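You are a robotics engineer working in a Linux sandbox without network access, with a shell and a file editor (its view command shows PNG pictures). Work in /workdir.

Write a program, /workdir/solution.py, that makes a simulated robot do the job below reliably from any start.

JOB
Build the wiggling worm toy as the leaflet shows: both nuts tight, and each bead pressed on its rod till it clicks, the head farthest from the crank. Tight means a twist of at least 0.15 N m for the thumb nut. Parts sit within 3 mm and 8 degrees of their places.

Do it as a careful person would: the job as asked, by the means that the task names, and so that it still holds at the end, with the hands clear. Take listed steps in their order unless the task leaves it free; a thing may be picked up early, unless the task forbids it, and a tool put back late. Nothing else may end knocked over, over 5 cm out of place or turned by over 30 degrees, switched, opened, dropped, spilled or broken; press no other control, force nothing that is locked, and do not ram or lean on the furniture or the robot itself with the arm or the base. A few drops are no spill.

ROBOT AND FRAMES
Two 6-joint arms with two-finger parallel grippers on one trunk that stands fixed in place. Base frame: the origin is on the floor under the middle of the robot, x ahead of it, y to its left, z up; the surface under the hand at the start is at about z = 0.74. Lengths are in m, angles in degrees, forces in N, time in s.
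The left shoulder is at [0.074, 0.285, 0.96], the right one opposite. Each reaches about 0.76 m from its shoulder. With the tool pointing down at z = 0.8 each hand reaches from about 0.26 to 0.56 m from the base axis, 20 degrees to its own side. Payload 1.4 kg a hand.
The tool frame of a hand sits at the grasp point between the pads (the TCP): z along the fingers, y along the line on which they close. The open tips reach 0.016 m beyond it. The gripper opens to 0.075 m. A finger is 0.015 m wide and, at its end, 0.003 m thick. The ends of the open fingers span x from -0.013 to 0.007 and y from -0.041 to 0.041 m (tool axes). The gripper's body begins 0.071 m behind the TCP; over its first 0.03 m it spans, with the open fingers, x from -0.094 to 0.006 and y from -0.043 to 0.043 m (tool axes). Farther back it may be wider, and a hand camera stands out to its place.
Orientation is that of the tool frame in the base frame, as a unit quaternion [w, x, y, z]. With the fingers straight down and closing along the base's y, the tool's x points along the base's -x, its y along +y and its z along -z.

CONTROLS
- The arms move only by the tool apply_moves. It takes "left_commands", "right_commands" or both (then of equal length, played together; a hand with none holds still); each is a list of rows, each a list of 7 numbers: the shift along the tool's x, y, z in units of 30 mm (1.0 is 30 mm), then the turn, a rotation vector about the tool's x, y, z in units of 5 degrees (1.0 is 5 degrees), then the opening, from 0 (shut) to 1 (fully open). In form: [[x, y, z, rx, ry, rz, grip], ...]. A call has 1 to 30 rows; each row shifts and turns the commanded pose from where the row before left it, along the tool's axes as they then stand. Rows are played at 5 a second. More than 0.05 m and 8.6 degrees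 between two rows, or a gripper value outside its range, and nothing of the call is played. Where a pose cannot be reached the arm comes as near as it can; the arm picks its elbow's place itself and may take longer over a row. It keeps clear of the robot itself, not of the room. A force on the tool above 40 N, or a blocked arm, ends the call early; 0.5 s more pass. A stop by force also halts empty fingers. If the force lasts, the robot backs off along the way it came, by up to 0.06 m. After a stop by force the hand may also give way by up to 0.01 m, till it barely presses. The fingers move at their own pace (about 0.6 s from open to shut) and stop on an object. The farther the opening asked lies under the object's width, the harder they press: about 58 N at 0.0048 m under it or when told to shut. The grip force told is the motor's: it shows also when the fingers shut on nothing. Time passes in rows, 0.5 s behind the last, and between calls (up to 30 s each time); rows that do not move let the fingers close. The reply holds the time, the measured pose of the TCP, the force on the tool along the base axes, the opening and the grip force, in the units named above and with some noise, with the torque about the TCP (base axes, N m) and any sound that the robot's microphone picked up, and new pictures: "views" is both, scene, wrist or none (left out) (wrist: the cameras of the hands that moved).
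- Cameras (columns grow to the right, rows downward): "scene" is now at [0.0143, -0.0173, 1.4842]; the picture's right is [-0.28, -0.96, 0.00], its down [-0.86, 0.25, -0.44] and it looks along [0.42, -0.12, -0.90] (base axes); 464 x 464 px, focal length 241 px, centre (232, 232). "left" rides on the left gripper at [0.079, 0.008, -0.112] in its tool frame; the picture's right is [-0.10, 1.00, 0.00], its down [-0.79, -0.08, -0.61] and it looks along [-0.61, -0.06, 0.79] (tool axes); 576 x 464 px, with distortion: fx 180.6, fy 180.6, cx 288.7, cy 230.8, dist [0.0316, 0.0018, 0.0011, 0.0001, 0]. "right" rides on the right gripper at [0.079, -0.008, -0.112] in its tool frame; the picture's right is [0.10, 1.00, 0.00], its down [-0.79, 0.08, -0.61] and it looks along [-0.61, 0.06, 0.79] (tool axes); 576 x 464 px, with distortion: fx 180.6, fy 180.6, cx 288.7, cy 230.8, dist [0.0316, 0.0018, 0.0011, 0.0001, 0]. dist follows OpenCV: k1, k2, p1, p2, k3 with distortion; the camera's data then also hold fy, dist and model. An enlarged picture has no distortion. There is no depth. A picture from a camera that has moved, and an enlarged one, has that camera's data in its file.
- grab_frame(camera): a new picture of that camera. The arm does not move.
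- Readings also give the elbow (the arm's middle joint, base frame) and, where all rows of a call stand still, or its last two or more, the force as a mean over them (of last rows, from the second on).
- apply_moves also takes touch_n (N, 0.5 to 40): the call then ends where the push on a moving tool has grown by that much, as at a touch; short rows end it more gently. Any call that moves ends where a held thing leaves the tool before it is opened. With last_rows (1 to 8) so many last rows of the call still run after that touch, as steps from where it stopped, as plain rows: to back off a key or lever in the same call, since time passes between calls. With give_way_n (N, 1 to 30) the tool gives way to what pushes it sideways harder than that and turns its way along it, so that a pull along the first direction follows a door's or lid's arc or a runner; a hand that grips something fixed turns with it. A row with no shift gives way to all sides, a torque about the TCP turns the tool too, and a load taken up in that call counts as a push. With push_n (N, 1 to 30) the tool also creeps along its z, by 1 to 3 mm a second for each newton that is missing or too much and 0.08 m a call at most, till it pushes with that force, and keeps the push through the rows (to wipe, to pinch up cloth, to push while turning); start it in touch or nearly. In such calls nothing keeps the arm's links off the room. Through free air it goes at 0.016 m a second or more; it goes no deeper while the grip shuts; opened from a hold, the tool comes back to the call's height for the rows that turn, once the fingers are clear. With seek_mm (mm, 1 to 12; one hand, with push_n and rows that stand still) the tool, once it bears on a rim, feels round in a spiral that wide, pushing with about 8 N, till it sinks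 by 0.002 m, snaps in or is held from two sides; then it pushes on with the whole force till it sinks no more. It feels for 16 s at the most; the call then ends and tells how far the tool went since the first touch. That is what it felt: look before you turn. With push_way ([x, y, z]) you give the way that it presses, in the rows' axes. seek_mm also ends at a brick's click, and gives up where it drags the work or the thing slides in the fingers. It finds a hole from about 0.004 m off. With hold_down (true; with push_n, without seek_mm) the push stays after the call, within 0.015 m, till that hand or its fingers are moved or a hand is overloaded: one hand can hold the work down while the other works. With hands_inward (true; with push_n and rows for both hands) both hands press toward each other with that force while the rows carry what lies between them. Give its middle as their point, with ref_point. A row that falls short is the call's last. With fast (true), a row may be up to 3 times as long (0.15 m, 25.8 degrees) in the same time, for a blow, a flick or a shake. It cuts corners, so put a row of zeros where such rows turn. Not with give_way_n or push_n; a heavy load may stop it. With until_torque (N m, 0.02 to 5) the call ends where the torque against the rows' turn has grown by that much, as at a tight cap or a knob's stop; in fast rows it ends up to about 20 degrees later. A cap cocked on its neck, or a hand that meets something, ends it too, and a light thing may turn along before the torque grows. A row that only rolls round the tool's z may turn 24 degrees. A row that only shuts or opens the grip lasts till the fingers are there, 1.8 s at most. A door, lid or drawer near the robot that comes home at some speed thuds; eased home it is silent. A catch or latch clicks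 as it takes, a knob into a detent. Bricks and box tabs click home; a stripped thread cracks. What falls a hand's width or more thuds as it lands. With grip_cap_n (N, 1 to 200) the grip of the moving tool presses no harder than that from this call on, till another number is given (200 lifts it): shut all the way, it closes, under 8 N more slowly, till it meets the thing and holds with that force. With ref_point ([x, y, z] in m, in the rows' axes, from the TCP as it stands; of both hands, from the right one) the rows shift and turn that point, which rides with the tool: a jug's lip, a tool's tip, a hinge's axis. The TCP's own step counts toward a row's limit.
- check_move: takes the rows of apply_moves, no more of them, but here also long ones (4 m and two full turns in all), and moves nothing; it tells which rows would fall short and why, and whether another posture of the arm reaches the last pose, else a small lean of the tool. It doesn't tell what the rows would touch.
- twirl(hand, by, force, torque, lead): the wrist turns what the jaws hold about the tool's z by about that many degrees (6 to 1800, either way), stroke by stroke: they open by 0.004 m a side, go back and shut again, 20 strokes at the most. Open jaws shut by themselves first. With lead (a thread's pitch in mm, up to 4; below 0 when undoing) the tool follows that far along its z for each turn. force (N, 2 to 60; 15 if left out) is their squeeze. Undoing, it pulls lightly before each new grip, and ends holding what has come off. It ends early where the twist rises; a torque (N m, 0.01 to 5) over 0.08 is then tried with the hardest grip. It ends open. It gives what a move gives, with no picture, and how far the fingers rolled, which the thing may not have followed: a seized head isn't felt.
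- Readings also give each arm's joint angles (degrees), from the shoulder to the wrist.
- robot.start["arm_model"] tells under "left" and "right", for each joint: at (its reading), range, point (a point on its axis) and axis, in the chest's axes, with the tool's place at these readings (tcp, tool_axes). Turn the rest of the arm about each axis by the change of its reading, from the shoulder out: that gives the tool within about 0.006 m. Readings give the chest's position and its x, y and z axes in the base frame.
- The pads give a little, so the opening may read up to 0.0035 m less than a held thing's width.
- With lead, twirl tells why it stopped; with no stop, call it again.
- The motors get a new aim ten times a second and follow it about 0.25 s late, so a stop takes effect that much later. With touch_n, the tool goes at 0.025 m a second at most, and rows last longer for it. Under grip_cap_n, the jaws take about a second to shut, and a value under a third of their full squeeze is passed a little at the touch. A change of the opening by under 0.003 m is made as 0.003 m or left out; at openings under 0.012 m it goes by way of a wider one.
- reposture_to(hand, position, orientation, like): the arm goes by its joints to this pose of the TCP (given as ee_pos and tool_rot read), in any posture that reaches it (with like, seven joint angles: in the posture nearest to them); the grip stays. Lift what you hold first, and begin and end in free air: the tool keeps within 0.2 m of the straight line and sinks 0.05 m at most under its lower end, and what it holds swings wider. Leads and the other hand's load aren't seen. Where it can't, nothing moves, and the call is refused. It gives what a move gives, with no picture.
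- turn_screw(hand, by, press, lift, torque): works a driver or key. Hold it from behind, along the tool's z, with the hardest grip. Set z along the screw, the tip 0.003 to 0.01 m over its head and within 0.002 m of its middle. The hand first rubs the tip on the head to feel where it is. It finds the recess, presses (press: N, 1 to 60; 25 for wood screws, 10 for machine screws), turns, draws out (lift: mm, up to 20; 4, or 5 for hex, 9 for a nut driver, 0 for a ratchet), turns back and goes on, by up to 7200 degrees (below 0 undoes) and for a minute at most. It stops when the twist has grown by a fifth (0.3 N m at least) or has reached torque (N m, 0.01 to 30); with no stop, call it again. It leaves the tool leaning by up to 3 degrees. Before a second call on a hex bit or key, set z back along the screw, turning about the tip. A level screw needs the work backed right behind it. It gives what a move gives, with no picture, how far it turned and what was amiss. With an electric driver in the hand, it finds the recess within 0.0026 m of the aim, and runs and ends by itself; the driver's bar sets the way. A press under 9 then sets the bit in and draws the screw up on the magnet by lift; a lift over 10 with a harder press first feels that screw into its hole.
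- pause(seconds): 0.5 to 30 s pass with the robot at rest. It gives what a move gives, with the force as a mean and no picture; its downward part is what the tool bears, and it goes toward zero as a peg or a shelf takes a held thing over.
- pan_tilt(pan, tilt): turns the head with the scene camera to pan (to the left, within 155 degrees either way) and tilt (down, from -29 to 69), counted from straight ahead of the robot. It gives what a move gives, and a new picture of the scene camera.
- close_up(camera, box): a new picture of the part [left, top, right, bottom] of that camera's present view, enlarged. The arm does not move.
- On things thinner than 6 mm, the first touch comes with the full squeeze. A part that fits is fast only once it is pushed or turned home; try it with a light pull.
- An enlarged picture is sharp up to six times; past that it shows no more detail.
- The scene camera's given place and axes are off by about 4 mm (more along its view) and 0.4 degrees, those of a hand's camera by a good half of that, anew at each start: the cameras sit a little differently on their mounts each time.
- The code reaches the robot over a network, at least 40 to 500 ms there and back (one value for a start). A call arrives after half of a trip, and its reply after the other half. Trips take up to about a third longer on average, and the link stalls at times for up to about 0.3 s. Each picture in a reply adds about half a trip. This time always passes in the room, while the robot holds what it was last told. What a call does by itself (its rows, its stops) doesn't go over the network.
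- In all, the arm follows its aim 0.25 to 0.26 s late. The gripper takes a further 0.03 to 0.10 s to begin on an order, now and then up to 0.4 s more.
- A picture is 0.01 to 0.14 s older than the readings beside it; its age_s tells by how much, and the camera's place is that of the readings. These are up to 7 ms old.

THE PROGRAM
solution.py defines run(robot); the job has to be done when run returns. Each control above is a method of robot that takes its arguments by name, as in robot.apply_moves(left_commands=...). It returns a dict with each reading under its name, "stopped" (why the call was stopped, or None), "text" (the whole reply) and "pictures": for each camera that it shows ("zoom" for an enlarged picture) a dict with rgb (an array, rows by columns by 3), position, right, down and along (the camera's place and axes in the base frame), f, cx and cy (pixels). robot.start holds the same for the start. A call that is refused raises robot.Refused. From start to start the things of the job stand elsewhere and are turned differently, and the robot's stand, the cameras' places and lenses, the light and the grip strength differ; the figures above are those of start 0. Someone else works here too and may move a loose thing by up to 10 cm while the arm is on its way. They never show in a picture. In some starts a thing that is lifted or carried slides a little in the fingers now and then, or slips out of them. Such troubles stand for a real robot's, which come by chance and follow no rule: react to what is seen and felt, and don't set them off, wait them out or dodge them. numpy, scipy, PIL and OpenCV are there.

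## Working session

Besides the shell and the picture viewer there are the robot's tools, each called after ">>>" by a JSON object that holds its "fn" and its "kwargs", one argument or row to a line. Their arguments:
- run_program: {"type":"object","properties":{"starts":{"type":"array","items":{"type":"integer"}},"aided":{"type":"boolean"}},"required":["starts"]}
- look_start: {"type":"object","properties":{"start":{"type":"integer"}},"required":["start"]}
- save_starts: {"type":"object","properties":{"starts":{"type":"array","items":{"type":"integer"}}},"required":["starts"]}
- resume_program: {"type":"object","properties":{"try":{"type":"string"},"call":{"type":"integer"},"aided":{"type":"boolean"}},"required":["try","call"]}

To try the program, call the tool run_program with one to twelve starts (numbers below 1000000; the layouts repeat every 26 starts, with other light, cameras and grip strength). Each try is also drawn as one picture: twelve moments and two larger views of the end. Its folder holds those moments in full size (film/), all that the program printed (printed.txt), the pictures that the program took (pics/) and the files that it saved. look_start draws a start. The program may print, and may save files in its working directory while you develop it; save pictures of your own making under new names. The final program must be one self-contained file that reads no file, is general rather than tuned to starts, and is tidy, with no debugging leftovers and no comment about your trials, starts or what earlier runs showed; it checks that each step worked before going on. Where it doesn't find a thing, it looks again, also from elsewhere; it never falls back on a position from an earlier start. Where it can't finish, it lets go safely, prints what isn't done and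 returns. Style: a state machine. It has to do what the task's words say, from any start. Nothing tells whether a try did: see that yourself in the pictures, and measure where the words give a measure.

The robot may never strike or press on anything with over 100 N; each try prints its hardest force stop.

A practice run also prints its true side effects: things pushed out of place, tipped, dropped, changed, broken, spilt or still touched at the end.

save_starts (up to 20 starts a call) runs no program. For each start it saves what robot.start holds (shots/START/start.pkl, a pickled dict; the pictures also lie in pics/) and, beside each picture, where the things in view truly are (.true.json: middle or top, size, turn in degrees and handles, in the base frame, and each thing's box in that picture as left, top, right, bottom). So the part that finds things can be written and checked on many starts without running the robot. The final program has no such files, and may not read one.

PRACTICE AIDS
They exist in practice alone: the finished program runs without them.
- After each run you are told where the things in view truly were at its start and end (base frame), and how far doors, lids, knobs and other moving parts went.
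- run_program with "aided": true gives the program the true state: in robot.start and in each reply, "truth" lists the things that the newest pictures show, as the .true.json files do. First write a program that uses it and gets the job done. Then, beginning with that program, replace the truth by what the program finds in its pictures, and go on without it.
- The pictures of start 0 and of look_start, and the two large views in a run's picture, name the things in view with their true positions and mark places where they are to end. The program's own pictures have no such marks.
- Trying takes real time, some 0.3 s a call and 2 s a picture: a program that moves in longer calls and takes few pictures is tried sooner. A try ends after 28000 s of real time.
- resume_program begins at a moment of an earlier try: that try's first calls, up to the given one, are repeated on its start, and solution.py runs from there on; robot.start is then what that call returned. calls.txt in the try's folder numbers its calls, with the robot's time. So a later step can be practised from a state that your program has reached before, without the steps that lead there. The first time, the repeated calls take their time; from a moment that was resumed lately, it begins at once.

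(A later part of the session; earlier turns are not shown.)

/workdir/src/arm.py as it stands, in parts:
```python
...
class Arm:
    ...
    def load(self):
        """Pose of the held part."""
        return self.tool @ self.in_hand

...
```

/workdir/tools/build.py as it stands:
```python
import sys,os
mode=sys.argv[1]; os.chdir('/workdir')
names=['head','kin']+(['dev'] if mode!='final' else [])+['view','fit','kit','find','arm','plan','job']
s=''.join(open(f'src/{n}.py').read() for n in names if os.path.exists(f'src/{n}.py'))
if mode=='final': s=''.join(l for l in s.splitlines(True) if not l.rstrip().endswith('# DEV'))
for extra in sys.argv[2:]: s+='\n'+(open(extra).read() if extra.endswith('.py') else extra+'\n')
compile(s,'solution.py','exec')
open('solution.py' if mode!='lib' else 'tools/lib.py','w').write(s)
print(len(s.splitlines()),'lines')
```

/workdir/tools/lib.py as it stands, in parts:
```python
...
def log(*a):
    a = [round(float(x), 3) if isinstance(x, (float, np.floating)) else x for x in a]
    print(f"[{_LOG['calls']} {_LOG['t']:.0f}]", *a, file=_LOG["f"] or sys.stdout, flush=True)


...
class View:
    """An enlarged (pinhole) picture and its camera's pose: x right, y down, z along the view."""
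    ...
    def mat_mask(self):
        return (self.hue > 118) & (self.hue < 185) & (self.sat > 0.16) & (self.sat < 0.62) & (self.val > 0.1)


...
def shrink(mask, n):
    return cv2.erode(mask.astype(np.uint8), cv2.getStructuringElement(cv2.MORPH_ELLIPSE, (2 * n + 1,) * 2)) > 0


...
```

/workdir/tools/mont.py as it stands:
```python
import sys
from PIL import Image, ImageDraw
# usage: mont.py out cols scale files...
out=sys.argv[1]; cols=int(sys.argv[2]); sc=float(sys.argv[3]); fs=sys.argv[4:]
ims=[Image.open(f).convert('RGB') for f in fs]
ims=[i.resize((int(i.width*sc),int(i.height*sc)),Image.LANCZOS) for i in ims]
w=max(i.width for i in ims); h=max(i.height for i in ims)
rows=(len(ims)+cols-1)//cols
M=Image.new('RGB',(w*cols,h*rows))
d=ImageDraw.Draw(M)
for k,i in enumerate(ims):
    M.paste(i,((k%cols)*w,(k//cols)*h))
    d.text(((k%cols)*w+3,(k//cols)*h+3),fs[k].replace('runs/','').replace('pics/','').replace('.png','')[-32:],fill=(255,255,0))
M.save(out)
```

```bash
cd /workdir && cat exp/z1.py tools/lg tools/show.py tools/v.py tools/d.py; for r in runs/025_*; do echo == $r; grep -E "site|sweep|parts|BEAD|TROUBLE|fingers" $r/log.txt | cut -c1-220; done
```

```text
def choose(s):
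    b=s.bench
    def sweep(spot):
        if s.view_from(*all_round(spot+.16*EZ,10)):
            v=s.arm.look(); n=len(b.parts); b.update([v],['nut',*BEADS]); log('sweep',b.site.inv()@spot*1e3,s.arm.side,[(p.kind,(b.site.inv()@p.pose.p*1e3).round()) for p in b.parts[n:]])
            dbg('sweep',v,toy=b.toy,pts=[p.pose.p for p in b.parts])
    for i in (1,0,5,10,6,7):
        try: sweep(b.site@NOOKS[i])
        except Hindered as e: log('TROUBLE',e)
    log('parts',dict(collections.Counter(p.kind for p in b.parts)))
    for k,p in enumerate([p for p in b.parts if p.kind in BEADS and (p.kind=='head' or b.floor_under(p.pose.p,.004)<MAT_Z)][:4]):
        T,c=all_round(p.pose.p+.04*EZ,28)
        for yaw in (0,90,180,270):
            cost=np.where(T.R[:,:,1]@turn(EZ,yaw)[:,1]>.8,c+10*(1-T.R[:,:,1]@turn(EZ,yaw)[:,1]),np.inf)
            try:
                if not s.view_from(T,cost): continue
            except Hindered as e: log('TROUBLE',e); continue
            V=[s.arm.look(),s.arm.zoom(p.pose.p,.06)]; ok=b.confirm(V,p)
            dbg(f'bead{k}_{p.kind}',V[1],pose=p.pose,toy=b.toy)
        s.robot.grab_frame(camera=s.arm.side); log('BEAD',k,p.kind,(b.site.inv()@p.pose.p*1e3).round(),truth_near(p.pose.p))
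    return State.DONE
Job.choose=choose; Job.robot=property(lambda s:s.arm.robot)
#!/bin/bash
# lg run [grep -v pattern]
grep -vE "${2:- look }" /workdir/runs/$1/log.txt | sed 's/  */ /g; s/\[ /[/g; s/ \]/]/g' | cut -c1-${3:-220}
"""show.py run pattern... : montage of dbg views with fit marks"""
import sys,glob,pickle,cv2,numpy as np
sys.path.insert(0,'/workdir/tools')
from d import mont
args=sys.argv[1:]; opt={a.split('=')[0]:float(a.split('=')[1]) for a in args if '=' in a}; args=[a for a in args if '=' not in a]
ims=[];labels=[]
for pat in args[1:]:
    for f in sorted(glob.glob(f'/workdir/runs/{args[0]}/dbg/*{pat}*.pkl')):
        V,extra=pickle.load(open(f,'rb'))
        if 'v' in opt: V=[V[int(opt['v'])]]
        for v in V:
            im=cv2.imdecode(v['jpg'],1)[...,::-1].copy()
            if v['marks'] is not None and opt.get('m',1):
                for p,g in zip(*v['marks']): cv2.circle(im,(int(p[0]*8),int(p[1]*8)),9,(0,255,255) if g else (255,0,255),-1,cv2.LINE_AA,3)
            if v['pts'] is not None and opt.get('m',1):
                c=(np.array(v['pts'])-v['p'])@v['R']; uv=v['f']*c[:,:2]/np.maximum(c[:,2:],1e-3)+v['c']
                for p in np.clip(uv,-1e4,1e4): cv2.circle(im,(int(p[0]*8),int(p[1]*8)),9,(255,255,255),-1,cv2.LINE_AA,3)
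            ims.append(im[::-1,::-1] if im.shape[1]>500 else im); labels.append(f.split('/')[-3][-7:]+' '+f.split('/')[-1][:-4])
n=int(opt.get('n',12)); k=int(opt.get('k',0))
print(len(ims)); mont(ims[k:k+n],int(opt.get('c',3)),opt.get('s',.85),labels=labels[k:k+n])
import sys,glob,pickle
sys.path.insert(0,'/workdir/tools')
from lib import *
from d import mont,draw
def views(run,pat):
    f=sorted(glob.glob(f'/workdir/runs/{run}/dbg/*{pat}*.pkl'))[0]
    V,extra=pickle.load(open(f,'rb')); out=[]
    for v in V:
        im=cv2.imdecode(v['jpg'],1)[...,::-1].copy()
        w=View(dict(rgb=im,f=v['f'],cx=v['c'][0]+.5,cy=v['c'][1]+.5,right=v['R'][:,0],down=v['R'][:,1],along=v['R'][:,2],position=v['p']))
        w.blocked=np.unpackbits(v['blocked'])[:w.h*w.w].reshape(w.h,w.w).astype(np.float32); out.append(w)
    return out,{k:Pose(*v) if isinstance(v,tuple) else v for k,v in extra.items()}
from d import load
import json
SITES=pickle.load(open('/workdir/tools/sites.pkl','rb'))
def survey(s):
    out=[]
    for d in load(f'007_start{s}'):
        if d['tag'] in('finger',''): continue
        v=View(d); v.pose=Pose(*d['pose']); v.tag=d['tag']; out.append(v)
    return out
def truth(s):
    T={}
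    for f in glob.glob(f'/workdir/shots/{s}/pics/*.true.json'):
        J=json.load(open(f)); J=J if isinstance(J,list) else J.get('things',J)
        for t in J: T[t['name'],tuple(t['centre'])]=t
    return list(T.values())
def fake_arms():
    A=[]
    for side in('left','right'):
        a=Arm.__new__(Arm); a.side=side; a.chain=Chain(side); a.errors=np.zeros(19); a.q=vec(0,10,100,60,90,0); A.append(a)
    return A
def describe(p):
    if not p: return '-'
    G=p.goal@p.in_hand.inv(); f=lambda T:np.degrees(np.arcsin(-T.R[2,0]))
    return f"{p.arm.side[0]}{p.cost:.1f}/{f(G):.0f}"+(f"l{np.degrees(np.arcsin(abs(p.tool.R[2,1]))):.0f}" if abs(p.tool.R[2,1])>.03 else '')
import lib
def ck(run,n):
    class U(pickle.Unpickler):
        def persistent_load(s,i): return None
        def find_class(s,m,n): return getattr(lib,n) if hasattr(lib,n) and not m.startswith(('numpy','collections','builtins')) else super().find_class(m,n)
    return U(open(f'/workdir/runs/{run}/ck/{n}.pkl','rb')).load()
import pickle,sys,numpy as np,cv2
from PIL import Image,ImageDraw
np.set_printoptions(precision=2,suppress=True,linewidth=200)
def load(r): return pickle.load(open(f'/workdir/runs/{r}/data.pkl','rb'))
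def mont(ims,cols,sc=1,out='/workdir/v/a.png',labels=None):
    ims=[Image.fromarray(np.ascontiguousarray(i).astype(np.uint8)).convert('RGB') for i in ims]
    ims=[i.resize((int(i.width*sc),int(i.height*sc)),Image.LANCZOS) for i in ims]
    w=max(i.width for i in ims); h=max(i.height for i in ims)
    M=Image.new('RGB',(w*cols,h*((len(ims)+cols-1)//cols))); d=ImageDraw.Draw(M)
    for k,i in enumerate(ims):
        M.paste(i,((k%cols)*w,(k//cols)*h)); d.text(((k%cols)*w+3,(k//cols)*h+3),str(labels[k] if labels else k),fill=(255,255,0))
    M.save(out)
def draw(view,fit=None,pts=None,sc=2,crop=None):
    im=cv2.resize(view.rgb,None,fx=sc,fy=sc,interpolation=cv2.INTER_CUBIC)
    def dot(p,c): cv2.circle(im,tuple(int(round(x)) for x in np.clip((np.array(p)+.5)*sc*8-4,-1e5,1e5)),10,c,-1,cv2.LINE_AA,3)
    if pts is not None:
        for p in view.project(pts): dot(p,(255,0,255))
    if fit is not None and fit.count:
        k=0
        for v,rows,found in fit.marks:
            if v is view:
                for p,g in zip(found,fit.good[k:]): dot(p,(0,255,255) if g else (255,0,0))
            k+=len(rows)
    if crop is not None:
        u,v=view.project(crop[0])*sc; h=crop[1]; im=cv2.getRectSubPix(im,(2*h,2*h),(float(u),float(v)))
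    return im
== runs/025_start26
[10 9] site [358.58 -62.13 749.  ] -0.041 0.832 {'card': 1, 'bar': 1, 'nut': 1, 'rod': 8, 'grey': 3, 'blue': 3, 'head': 1}
[16 20] fingers left [-1.18  2.17  2.09] 0.745
[27 40] fingers right [ 5.56  2.92 -3.17] 0.692
[33 52] sweep [-140. -260.    0.] right [('nut', array([-176., -195.,    9.])), ('grey', array([-172., -327.,   12.]))]
[35 55] sweep [-140. -440.    0.] right []
[37 59] sweep [  75. -440.    0.] right []
[39 62] sweep [ 200. -330.    0.] right []
[41 66] sweep [  75. -260.    0.] right []
[43 69] sweep [ 75. -80.   0.] right []
[43 69] parts {'card': 1, 'bar': 1, 'nut': 2, 'rod': 8, 'grey': 4, 'blue': 3, 'head': 1}
[54 88] BEAD 0 blue [ 100. -346.    3.] ('body bead', array([ 1.98, -1.32,  0.5 ]), {'yaw': 78.0, 'tilt': 0})
[68 114] BEAD 1 head [ -14. -387.    3.] ('head bead', array([2.11, 0.55, 0.5 ]), {'yaw': 133.0, 'tilt': 116})
== runs/025_start28
[10 8] site [459.31 -65.77 749.  ] -0.3 0.815 {'card': 1, 'bar': 1, 'nut': 2, 'rod': 8, 'grey': 4, 'blue': 3, 'head': 1}
[16 22] fingers left [-0.52  0.48  1.93] 0.804
[27 43] fingers right [-1.6  -0.15 -0.72] 0.691
[33 56] sweep [-140. -260.    0.] right []
[35 60] sweep [-140. -440.    0.] right []
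[37 64] sweep [  75. -440.    0.] right []
[39 68] sweep [ 200. -330.    0.] right []
[41 72] sweep [  75. -260.    0.] right []
[43 75] sweep [ 75. -80.   0.] right []
[43 75] parts {'card': 1, 'bar': 1, 'nut': 2, 'rod': 8, 'grey': 4, 'blue': 3, 'head': 1}
[57 106] BEAD 0 grey [-185. -330.   12.] ('body bead', array([62.3 , 31.49,  0.5 ]), {'yaw': -90.0, 'tilt': 0})
[68 126] BEAD 1 head [ 115. -383.    3.] ('head bead', array([2.68, 4.62, 0.5 ]), {'yaw': -39.0, 'tilt': 142})
== runs/025_start30
[10 8] site [515.83  43.17 749.  ] -0.115 0.835 {'card': 1, 'bar': 1, 'nut': 2, 'rod': 8, 'grey': 4, 'blue': 3, 'head': 1}
[16 21] fingers left [ 1.2   2.96 -1.81] 0.778
[27 43] fingers right [-0.77 -3.57  4.46] 0.66
[33 55] sweep [-140. -260.    0.] right []
[35 59] sweep [-140. -440.    0.] right []
[37 63] sweep [  75. -440.    0.] right []
[39 67] sweep [ 200. -330.    0.] right []
[41 70] sweep [  75. -260.    0.] right []
[43 74] sweep [ 75. -80.   0.] right []
[43 74] parts {'card': 1, 'bar': 1, 'nut': 2, 'rod': 8, 'grey': 4, 'blue': 3, 'head': 1}
[54 95] BEAD 0 blue [-174. -390.    3.] ('body bead', array([-5.16, -4.51,  0.5 ]), {'yaw': 120.0, 'tilt': 116})
[65 116] BEAD 1 head [  43. -346.    3.] ('head bead', array([-5.32, -6.54,  0.5 ]), {'yaw': -49.0, 'tilt': 0})
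== runs/025_start32
[10 7] site [ 512.28 -108.32  749.  ] 0.103 0.801 {'card': 1, 'bar': 1, 'nut': 2, 'rod': 8, 'grey': 4, 'blue': 3, 'head': 1}
[16 22] fingers left [ 1.88  1.29 -6.84] 0.733
[27 45] fingers right [ 1.7  -0.4   1.44] 0.765
[33 57] sweep [-140. -260.    0.] right []
[35 61] sweep [-140. -440.    0.] right []
[37 65] sweep [  75. -440.    0.] right []
[39 69] sweep [ 200. -330.    0.] right []
[41 72] sweep [  75. -260.    0.] right []
[43 76] sweep [ 75. -80.   0.] right []
[43 76] parts {'card': 1, 'bar': 1, 'nut': 2, 'rod': 8, 'grey': 4, 'blue': 3, 'head': 1}
[50 87] BEAD 0 head [ 122. -374.    3.] ('head bead', array([-3.22, -2.88,  0.5 ]), {'yaw': -167.0, 'tilt': 116})
== runs/025_start34
[10 8] site [406.33  36.58 749.  ] -0.339 0.85 {'card': 1, 'bar': 1, 'nut': 2, 'rod': 8, 'grey': 3, 'blue': 3, 'head': 1}
[16 18] fingers left [ 2.08  1.78 -0.41] 0.493
[22 25] fingers left [ 2.01  1.78 -0.53] 0.601
[31 41] fingers right [-2.49  2.37  4.38] 0.642
[37 53] sweep [-140. -260.    0.] right [('grey', array([-215., -233.,    3.]))]
[39 56] sweep [-140. -440.    0.] right []
[41 60] sweep [  75. -440.    0.] right []
[43 64] sweep [ 200. -330.    0.] right []
[45 67] sweep [  75. -260.    0.] right []
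[47 70] sweep [ 75. -80.   0.] right []
[47 70] parts {'card': 1, 'bar': 1, 'nut': 2, 'rod': 8, 'grey': 4, 'blue': 3, 'head': 1}
[58 93] BEAD 0 head [-188. -395.    3.] ('head bead', array([6.01, 0.65, 0.5 ]), {'yaw': 164.0, 'tilt': 116})
[67 115] BEAD 1 grey [-210. -230.    3.] ('body bead', array([ 0.7 , -2.71,  0.5 ]), {'yaw': 111.0, 'tilt': 0})
== runs/025_start35
[10 7] site [558.76 -62.48 749.  ] -0.148 0.8 {'card': 1, 'bar': 1, 'nut': 2, 'rod': 8, 'grey': 4, 'blue': 2, 'head': 1}
[16 18] fingers left [ 0.24  3.01 -1.9 ] 0.719
[27 38] fingers right [ 2.01  1.52 -0.26] 0.706
[33 49] sweep [-140. -260.    0.] right []
[35 52] sweep [-140. -440.    0.] right []
[37 56] sweep [  75. -440.    0.] right []
[39 59] sweep [ 200. -330.    0.] right []
[41 62] sweep [  75. -260.    0.] right [('blue', array([  71., -161.,   12.]))]
[43 65] sweep [ 75. -80.   0.] right []
[43 65] parts {'card': 1, 'bar': 1, 'nut': 2, 'rod': 8, 'grey': 4, 'blue': 3, 'head': 1}
[54 84] BEAD 0 grey [-208. -168.    3.] ('body bead', array([ 1.69, -1.17,  0.5 ]), {'yaw': 53.0, 'tilt': 0})
[68 108] BEAD 1 grey [-182. -378.    3.] ('body bead', array([2.28, 0.12, 0.5 ]), {'yaw': -144.0, 'tilt': 180})
[79 128] BEAD 2 blue [-118. -346.    3.] ('body bead', array([1.84, 0.07, 1.5 ]), {'yaw': 110.0, 'tilt': 14})
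[90 146] BEAD 3 head [   1. -405.    3.] ('head bead', array([2.41, 2.14, 0.5 ]), {'yaw': 171.0, 'tilt': 80})
== runs/025_start42
[10 9] site [407.08  32.31 749.  ] -0.427 0.846 {'card': 1, 'bar': 1, 'nut': 2, 'rod': 8, 'grey': 4, 'blue': 3, 'head': 1}
[16 21] fingers left [ 2.82  2.   -4.4 ] 0.698
[27 43] fingers right [-0.14 -0.16  2.29] 0.681
[33 55] sweep [-140. -260.    0.] right []
[35 59] sweep [-140. -440.    0.] right []
[37 63] sweep [  75. -440.    0.] right []
[39 66] sweep [ 200. -330.    0.] right []
[41 70] sweep [  75. -260.    0.] right []
[43 73] sweep [ 75. -80.   0.] right []
[43 73] parts {'card': 1, 'bar': 1, 'nut': 2, 'rod': 8, 'grey': 4, 'blue': 3, 'head': 1}
[54 93] BEAD 0 head [  47. -366.    3.] ('head bead', array([5.75, 5.39, 0.5 ]), {'yaw': -79.0, 'tilt': 116})
== runs/025_start43
[10 7] site [506.7  -65.29 749.  ] -0.716 0.807 {'card': 1, 'bar': 1, 'nut': 2, 'rod': 8, 'grey': 4, 'blue': 3, 'head': 1}
[16 18] fingers left [-1.55 -1.8   1.  ] 0.696
[27 37] fingers right [ 3.   -0.56 -3.38] 0.734
[33 48] sweep [-140. -260.    0.] right []
[35 51] sweep [-140. -440.    0.] right []
[37 55] sweep [  75. -440.    0.] right []
[39 58] sweep [ 200. -330.    0.] right []
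[41 61] sweep [  75. -260.    0.] right []
[43 64] sweep [ 75. -80.   0.] right []
[43 64] parts {'card': 1, 'bar': 1, 'nut': 2, 'rod': 8, 'grey': 4, 'blue': 3, 'head': 1}
[57 90] BEAD 0 grey [-131. -390.    3.] ('head bead', array([85.8 , 44.88,  0.5 ]), {'yaw': -133.0, 'tilt': 0})
[68 109] BEAD 1 blue [-213. -299.    3.] ('body bead', array([ 6.36, -0.08,  0.5 ]), {'yaw': 8.0, 'tilt': 0})
[79 128] BEAD 2 head [ -53. -346.    3.] ('head bead', array([7.52, 1.74, 0.5 ]), {'yaw': -133.0, 'tilt': 0})
== runs/025_start44
[10 8] site [558.47 -15.63 749.  ] -0.012 0.792 {'card': 1, 'bar': 1, 'nut': 2, 'rod': 8, 'grey': 4, 'blue': 3, 'head': 1}
[16 23] fingers left [-0.58 -1.54 -2.82] 0.544
[27 45] fingers right [-2.14  0.95  2.82] 0.652
[33 58] sweep [-140. -260.    0.] right []
[35 62] sweep [-140. -440.    0.] right []
[37 66] sweep [  75. -440.    0.] right []
[39 70] sweep [ 200. -330.    0.] right []
[41 73] sweep [  75. -260.    0.] right []
[43 77] sweep [ 75. -80.   0.] right []
[43 77] parts {'card': 1, 'bar': 1, 'nut': 2, 'rod': 8, 'grey': 4, 'blue': 3, 'head': 1}
[54 98] BEAD 0 blue [ -83. -346.    3.] ('body bead', array([1.43, 2.46, 0.5 ]), {'yaw': -8.0, 'tilt': 0})
[65 120] BEAD 1 head [ -11. -383.    3.] ('head bead', array([0.95, 4.15, 0.5 ]), {'yaw': 140.0, 'tilt': 142})
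== runs/025_start51
[10 9] site [409.56 -13.24 749.  ] -0.024 0.847 {'card': 1, 'bar': 1, 'nut': 2, 'rod': 8, 'grey': 4, 'blue': 3, 'head': 1}
[16 23] fingers left [-0.    0.48 -0.83] 0.157
[22 31] fingers left [-0.12  0.48 -0.01] 0.172
[28 38] fingers left [-1.77 -8.   -2.68] 0.02
[34 45] fingers left [ 0.28  0.49 -1.42] 0.412
[40 51] fingers left [-5.88 -2.5   9.55] 0.078
[40 51] TROUBLE Hindered("the left hand doesn't see the mat")
[43 59] sweep [-140. -260.    0.] right []
[45 63] sweep [-140. -440.    0.] right [('grey', array([-174., -345.,    3.]))]
[47 67] sweep [  75. -440.    0.] right []
[49 71] sweep [ 200. -330.    0.] right []
[51 74] sweep [  75. -260.    0.] right []
[53 78] sweep [ 75. -80.   0.] right []
[53 78] parts {'card': 1, 'bar': 1, 'nut': 2, 'rod': 8, 'grey': 5, 'blue': 3, 'head': 1}
[62 102] TROUBLE the right arm can't get where it has to
[66 106] BEAD 0 blue [-127. -365.    3.] ('body bead', array([0.06, 1.08, 0.5 ]), {'yaw': -115.0, 'tilt': 142})
[77 127] BEAD 1 head [ -18. -364.    3.] ('head bead', array([0.29, 0.8 , 0.5 ]), {'yaw': -179.0, 'tilt': 142})
[83 139] TROUBLE the right arm can't get where it has to
[84 139] BEAD 2 grey [-174. -345.    3.] ('body bead', array([ 46.58, -19.29,   0.5 ]), {'yaw': -115.0, 'tilt': 142})
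```

```bash
cd /workdir && python3 tools/show.py '025_start35' bead c=4 s=0.6 n=16
```

```text
13
```

View /workdir/v/a.png

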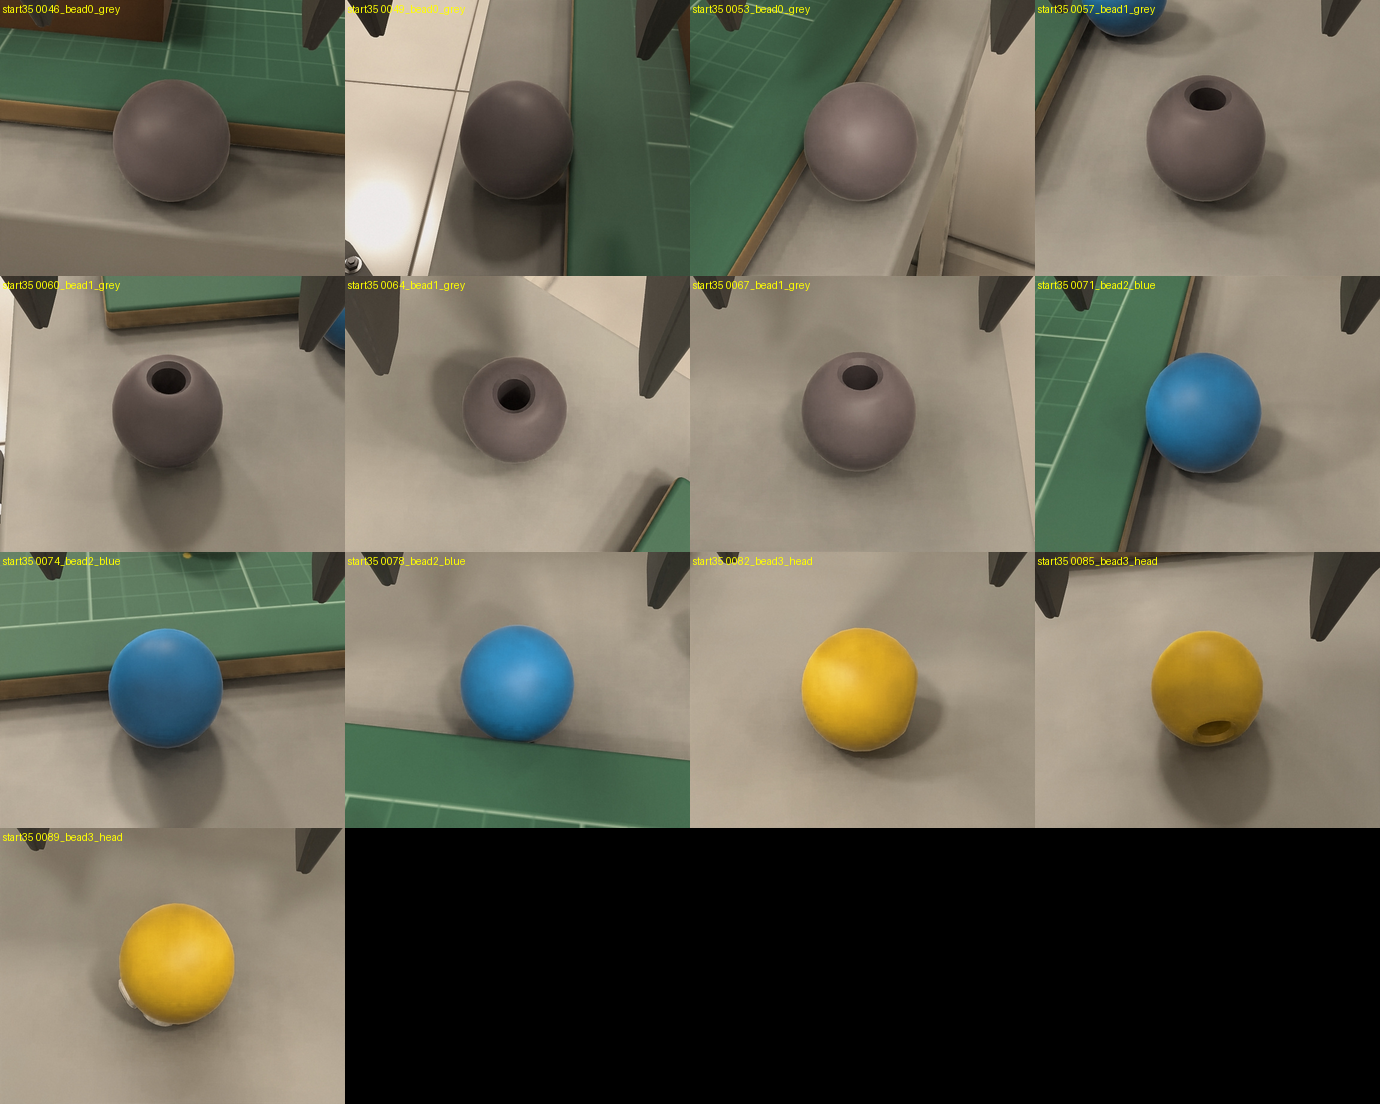

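```bash
cd /workdir && python3 tools/show.py '025_start*' 'bead*head' c=8 s=0.36 n=40; cp v/a.png v/b.png; python3 tools/show.py '025_start51' 'bead' sweep c=4 s=0.6 n=16; ls runs/025_start51/pics | head -60
```

```text
30
14
000_left.json
000_left.png
000_right.json
000_right.png
000_scene.json
000_scene.png
004_scene.json
004_scene.png
005_zoom.json
005_zoom.png
006_zoom.json
006_zoom.png
007_zoom.json
007_zoom.png
008_zoom.json
008_zoom.png
009_zoom.json
009_zoom.png
010_zoom.json
010_zoom.png
011_zoom.json
011_zoom.png
014_zoom.json
014_zoom.png
016_zoom.json
016_zoom.png
018_zoom.json
018_zoom.png
021_zoom.json
021_zoom.png
023_zoom.json
023_zoom.png
025_zoom.json
025_zoom.png
028_zoom.json
028_zoom.png
030_zoom.json
030_zoom.png
032_zoom.json
032_zoom.png
035_zoom.json
035_zoom.png
037_zoom.json
037_zoom.png
039_zoom.json
039_zoom.png
042_zoom.json
042_zoom.png
044_zoom.json
044_zoom.png
046_zoom.json
046_zoom.png
050_zoom.json
050_zoom.png
053_zoom.json
053_zoom.png
055_zoom.json
055_zoom.png
058_zoom.json
058_zoom.png
```

View /workdir/v/b.png

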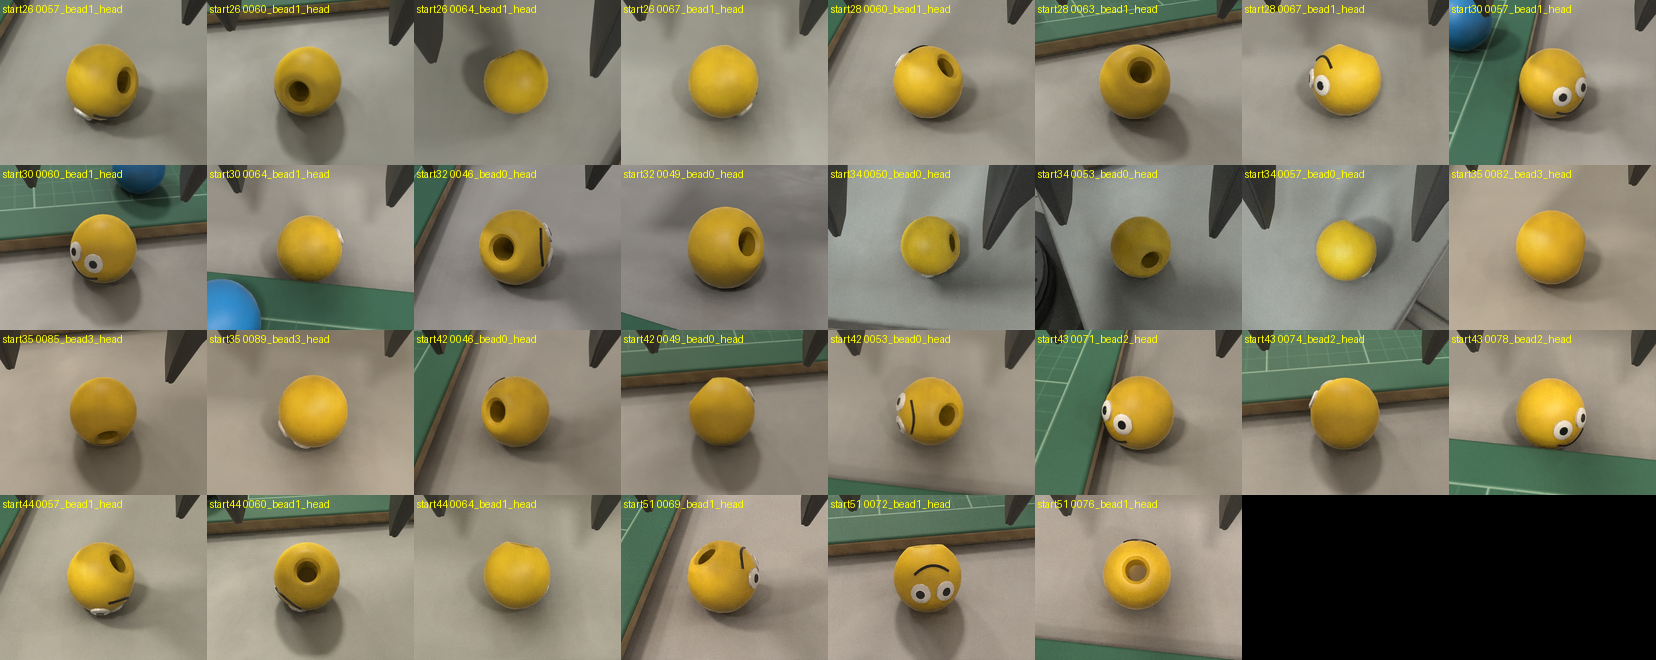

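View /workdir/v/a.png

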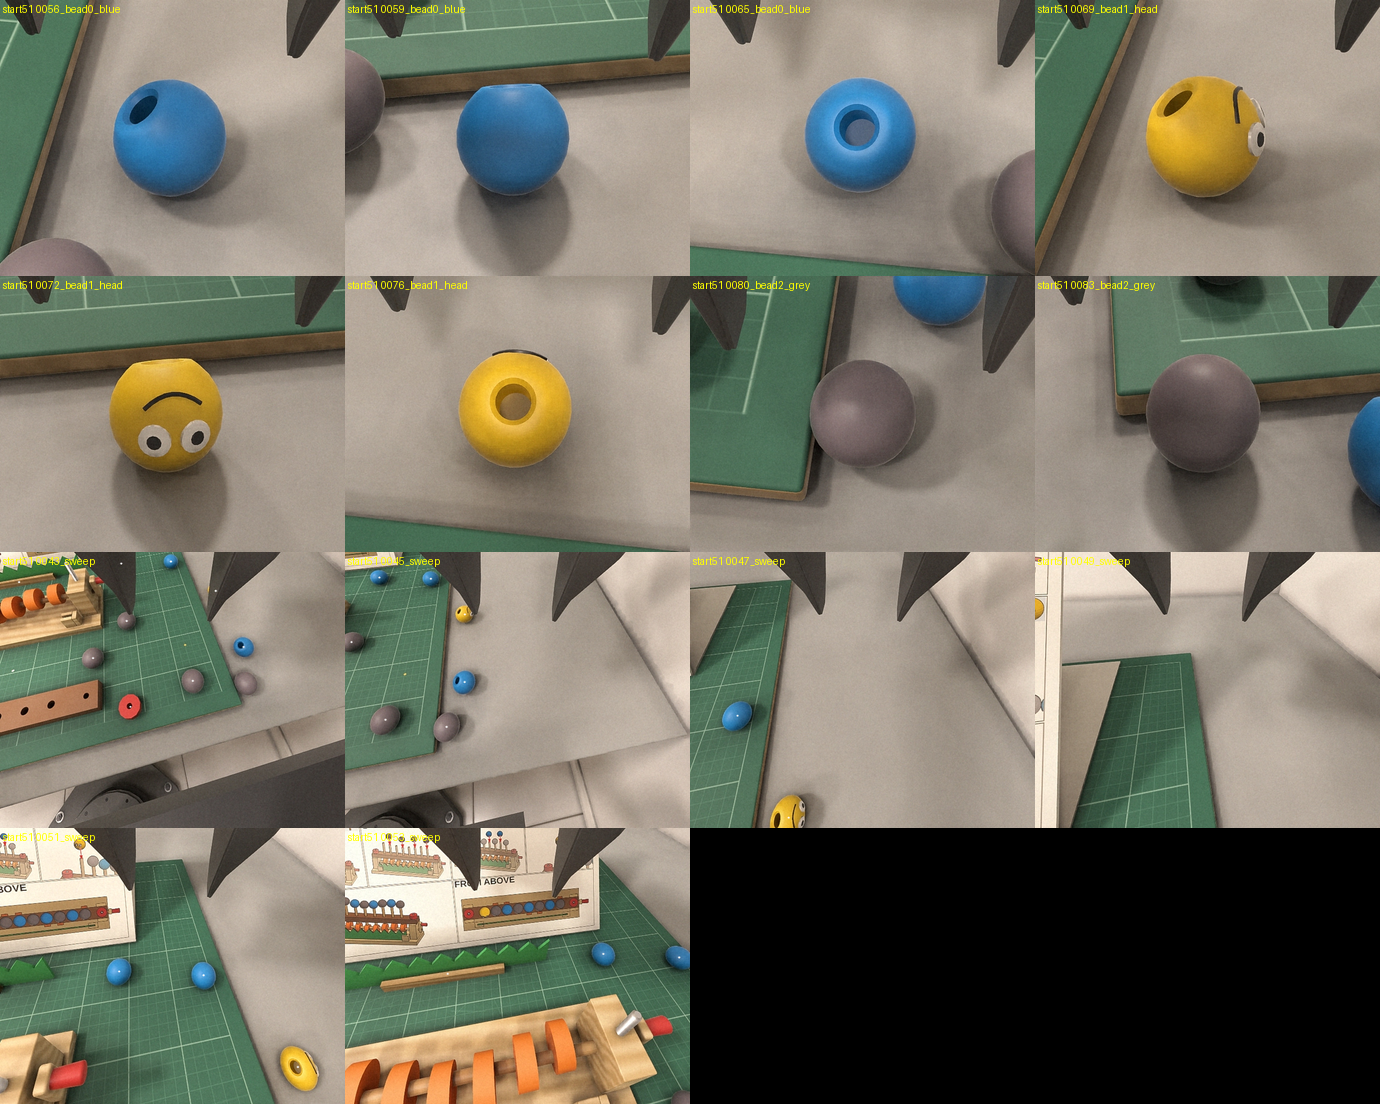

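```bash
cd /workdir && python3 tools/show.py '025_start51' 'survey' c=3 s=0.9 n=16; cp v/a.png v/b.png; cd runs/025_start51/pics; python3 /workdir/tools/mont.py /workdir/v/a.png 4 0.6 016_zoom.png 018_zoom.png 023_zoom.png 025_zoom.png 030_zoom.png 032_zoom.png 037_zoom.png 039_zoom.png
```

```text
6
```

View /workdir/v/b.png

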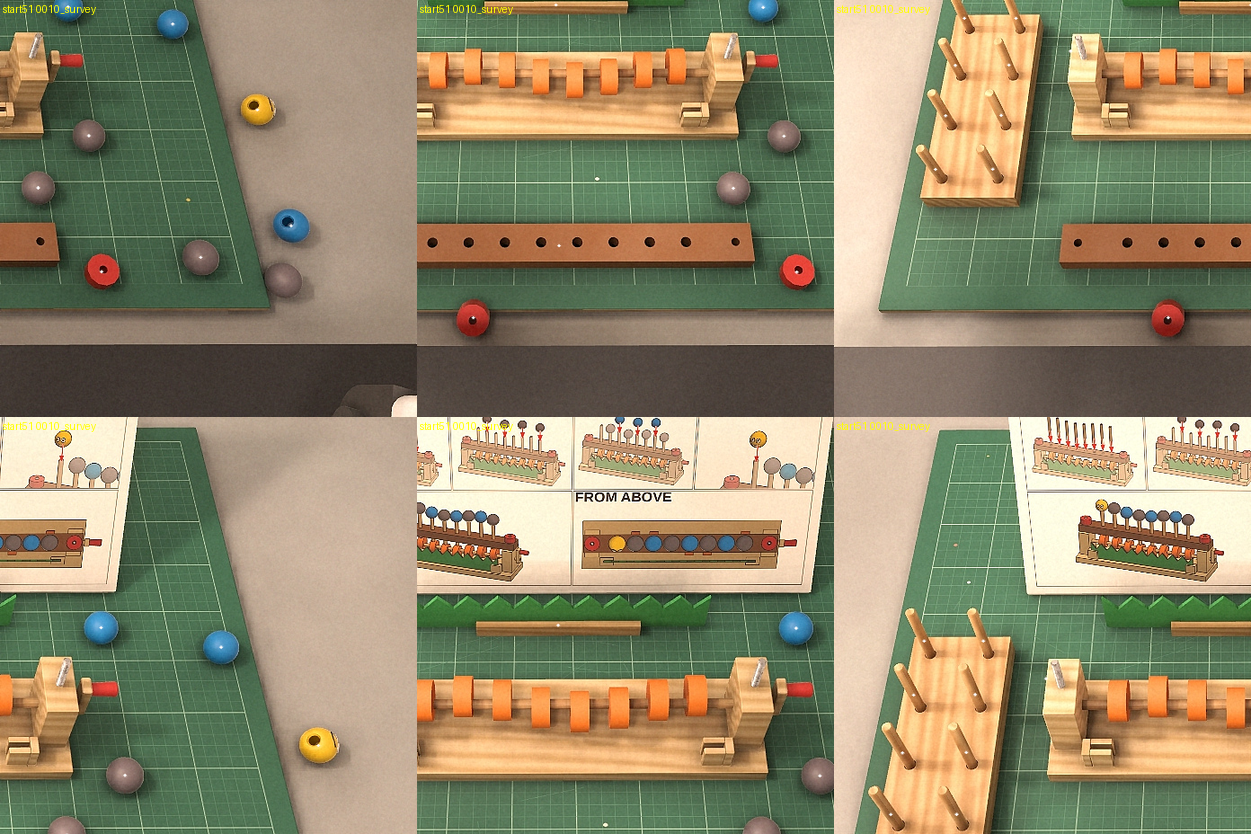

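View /workdir/v/a.png

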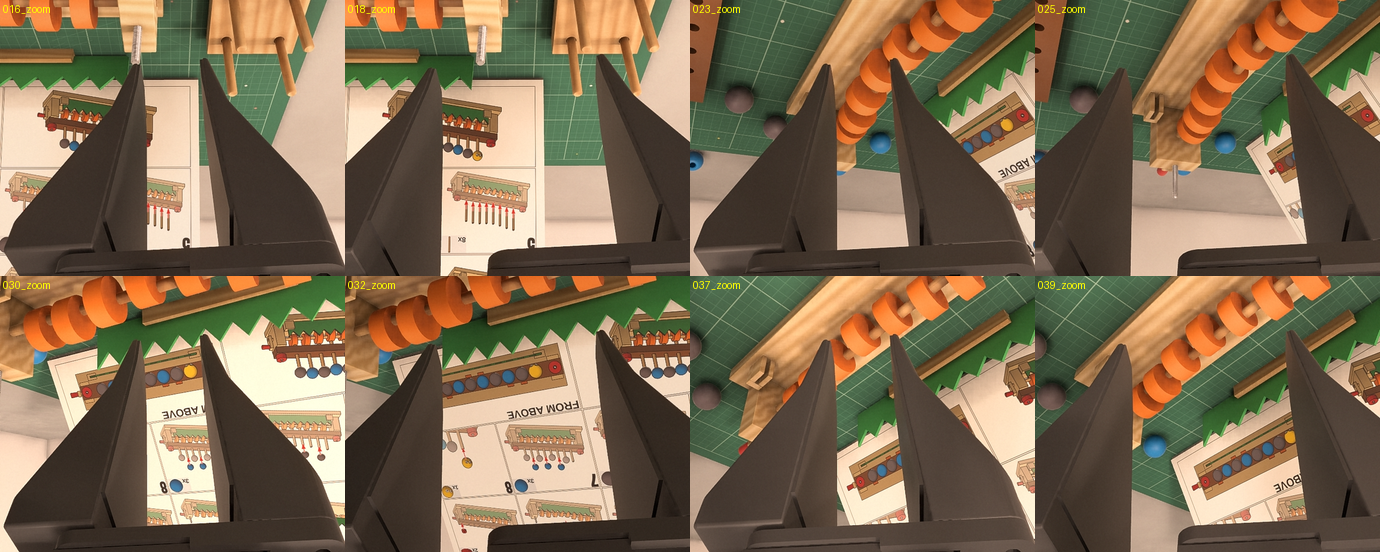

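```bash
cd /workdir && python3 tools/build.py lib && cat > tools/t.py <<'E'
from v import *
import glob
rows=[]
for d in sorted(glob.glob('/workdir/shots/*/start.pkl')):
    S=pickle.load(open(d,'rb')); out=[d.split('/')[-2]]
    for cam in('scene','left','right'):
        v=View(S['pictures'][cam]); m=shrink(v.mat_mask(),2); mat=np.median(v.img[m],0)
        if cam!='scene':
            r=v.img[300:400,200:380].reshape(-1,3); r=r[r.sum(1)<np.percentile(r.sum(1),60)]; f=np.median(r,0)
        else:
            r=v.img.reshape(-1,3); s=v.sat.ravel(); r=r[(s<.35)&(v.val.ravel()>.35)&(v.val.ravel()<.9)]; f=np.median(r,0)
        out.append((cam,m.sum(),mat,f)); rows.append((cam,m.sum(),*(np.log(mat/mat[1])[[0,2]]),*(np.log(f/f[1])[[0,2]]),mat[1],f[1]))
for cam in('scene','left','right'):
    A=np.array([r[1:] for r in rows if r[0]==cam]); A=A[np.isfinite(A).all(1)]
    print(cam,len(A),'mean',A.mean(0),'\n sd',A.std(0),'\n min',A.min(0),'\n max',A.max(0),'\n diff sd',(A[:,1:3]-A[:,3:5]).std(0),(A[:,1:3]-A[:,3:5]).mean(0))
E
cd tools && python3 t.py 2>&1 | grep -v Warn; python3 mont.py /workdir/v/a.png 3 0.8 /workdir/runs/025_start51/pics/000_{scene,left,right}.png
```

```text
2011 lines
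scene 26 mean [3431.73   -0.41   -0.26    0.07   -0.08   84.06  170.64] 
 sd [1206.12    0.03    0.04    0.02    0.03   12.52   10.64] 
 min [1533.     -0.46   -0.34    0.02   -0.15   59.66  148.55] 
 max [6178.     -0.36   -0.2     0.12   -0.02  105.82  188.49] 
 diff sd [0.01 0.01] [-0.48 -0.17]
left 26 mean [15893.42    -0.45    -0.25     0.08    -0.08    84.45    40.55] 
 sd [10393.54     0.03     0.03     0.03     0.03    11.53     5.34] 
 min [5662.     -0.54   -0.3     0.03   -0.13   69.1    30.47] 
 max [37598.      -0.38    -0.2      0.15    -0.02   109.06    50.61] 
 diff sd [0.02 0.01] [-0.53 -0.17]
right 26 mean [20205.      -0.38    -0.24     0.09    -0.09    86.67    38.49] 
 sd [8626.83    0.03    0.04    0.04    0.04   12.49    5.97] 
 min [5208.     -0.47   -0.3     0.01   -0.16   62.31   26.6 ] 
 max [41876.      -0.34    -0.17     0.15     0.01   111.08    54.91] 
 diff sd [0.02 0.01] [-0.47 -0.15]
```

View /workdir/v/a.png

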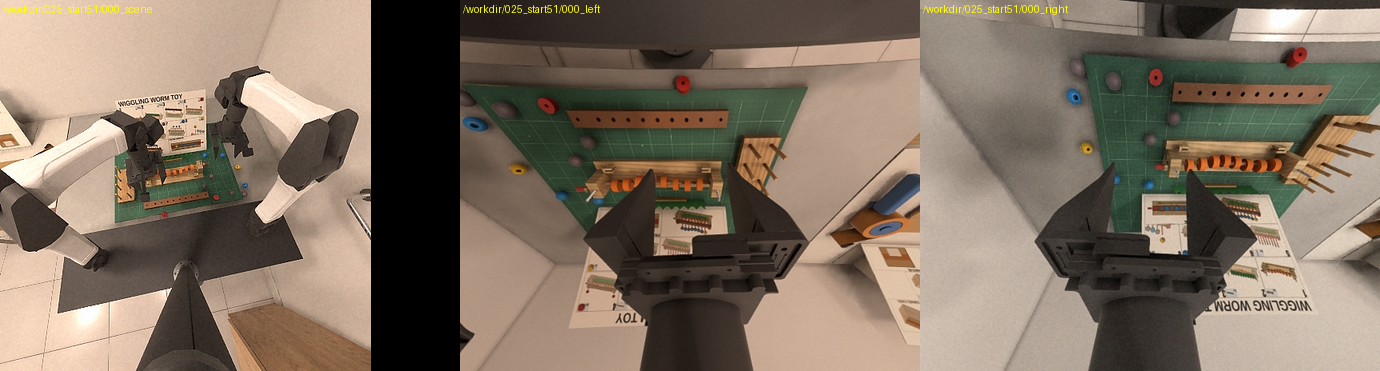

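```bash
cd /workdir && grep END runs/024*/log.txt runs/025*/log.txt | sed 's/END.*cpu/cpu/'; for r in runs/025_start26 runs/025_start35 runs/025_start51 runs/024_start12; do echo $r; stat -c '%y %n' $r/pics/000_left.png $r/dbg/0010_survey.pkl $r/log.txt; done; cat tools/build.py tools/ed.py; tools/lg 024_start12 " look | toy | seen | hover|miss|stroke|twist|in hand" 200 | sed -n '150,230p'
```

```text
runs/024_start12/log.txt:[1159 1897] cpu 48.414
runs/024_start15/log.txt:[759 1042] cpu 31.77
runs/025_start26/log.txt:[68 114] cpu 6.841
runs/025_start28/log.txt:[68 126] cpu 7.139
runs/025_start30/log.txt:[65 116] cpu 7.03
runs/025_start32/log.txt:[50 87] cpu 6.013
runs/025_start34/log.txt:[67 115] cpu 10.349
runs/025_start35/log.txt:[90 146] cpu 7.729
runs/025_start42/log.txt:[54 93] cpu 6.484
runs/025_start43/log.txt:[79 128] cpu 7.256
runs/025_start44/log.txt:[65 120] cpu 6.957
runs/025_start51/log.txt:[84 139] cpu 11.456
runs/025_start26
1970-01-01 00:00:00.000000000 +0000 runs/025_start26/pics/000_left.png
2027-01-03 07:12:43.002699697 +0000 runs/025_start26/dbg/0010_survey.pkl
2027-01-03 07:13:51.143823464 +0000 runs/025_start26/log.txt
runs/025_start35
1970-01-01 00:00:00.000000000 +0000 runs/025_start35/pics/000_left.png
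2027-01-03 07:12:54.615821079 +0000 runs/025_start35/dbg/0010_survey.pkl
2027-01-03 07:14:19.983824680 +0000 runs/025_start35/log.txt
runs/025_start51
1970-01-01 00:00:00.000000000 +0000 runs/025_start51/pics/000_left.png
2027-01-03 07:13:02.359821406 +0000 runs/025_start51/dbg/0010_survey.pkl
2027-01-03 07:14:25.155824898 +0000 runs/025_start51/log.txt
runs/024_start12
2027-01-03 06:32:24.546262454 +0000 runs/024_start12/dbg/0010_survey.pkl
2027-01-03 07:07:12.724129524 +0000 runs/024_start12/log.txt
import sys,os
mode=sys.argv[1]; os.chdir('/workdir')
names=['head','kin']+(['dev'] if mode!='final' else [])+['view','fit','kit','find','arm','plan','job']
s=''.join(open(f'src/{n}.py').read() for n in names if os.path.exists(f'src/{n}.py'))
if mode=='final': s=''.join(l for l in s.splitlines(True) if not l.rstrip().endswith('# DEV'))
for extra in sys.argv[2:]: s+='\n'+(open(extra).read() if extra.endswith('.py') else extra+'\n')
compile(s,'solution.py','exec')
open('solution.py' if mode!='lib' else 'tools/lib.py','w').write(s)
print(len(s.splitlines()),'lines')
def sub(f,a,b,n=1):
    f='/workdir/src/'+f+'.py'; s=open(f).read(); assert a in s,(f,a); open(f,'w').write(s.replace(a,b,n))
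def between(f,a,b,new):
    """replace from a up to (not including) b"""
    f='/workdir/src/'+f+'.py'; s=open(f).read(); i=s.index(a); j=s.index(b,i+1) if b else len(s); open(f,'w').write(s[:i]+new+s[j:])
[963 1632] RELEASE 
[968 1637] placed [-0.64 -3.18 2.51] [0. 0. -0.] True
[968 1637] CHOOSE [('grey', 5)]
[968 1637] PRESS 
[968 1637] press right [23. 35. 72. 51. 81. -17.] pitch [22. -0.]
[980 1657] TEXT heard: snap
[980 1657] pressed 16 [-5.11 -3.53 -9.71] [-0.5 -1. 15.4] snap
[986 1661] CHOOSE [('grey', 7)]
[986 1661] APPROACH 
[986 1661] plan right 0.775 at [-59.46 -338.96 11.92] [-15. 27. 125. 5. 89. 4.] pitch [22. 0.]
[989 1669] TAKE 
[995 1679] gripped 26.2 [-0.53 0.11 -0.55] 56.6
[998 1681] INSERT 
[1042 1734] RELEASE 
[1047 1740] placed [-0.91 0.37 2.28] [0. 0. -0.] True
[1047 1740] CHOOSE [('grey', 7)]
[1047 1740] PRESS 
[1047 1740] press right [17. 30. 79. 47. 84. -8.] pitch [22. -0.]
[1060 1761] TEXT heard: snap
[1060 1761] pressed 16 [-0.25 -0.59 -7.43] [0.7 0.7 15.5] snap
[1066 1765] CHOOSE [('blue', 2)]
[1066 1765] APPROACH 
[1066 1765] plan right 0.939 at [112.49 -242.3 13.09] [-1. 52. 80. 18. 88. 2.] pitch [28. -0.]
[1069 1772] TAKE 
[1074 1780] gripped 26.9 [-0.26 0.28 -1.43] 57.0
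[1077 1782] INSERT 
[1156 1888] TROUBLE Hindered("the part doesn't go in")
[1156 1888] RECOVER 
[1156 1888] SET_DOWN 
[1156 1888] GIVE_UP 
[1157 1889] TEXT heard: thud
[1159 1897] END [('blue', 2), ('blue', 4), ('blue', 6), ('head', 0)] cpu 48.414stat: cannot statx 'runs/024_start12/pics/000_left.png': No such file or directory
```

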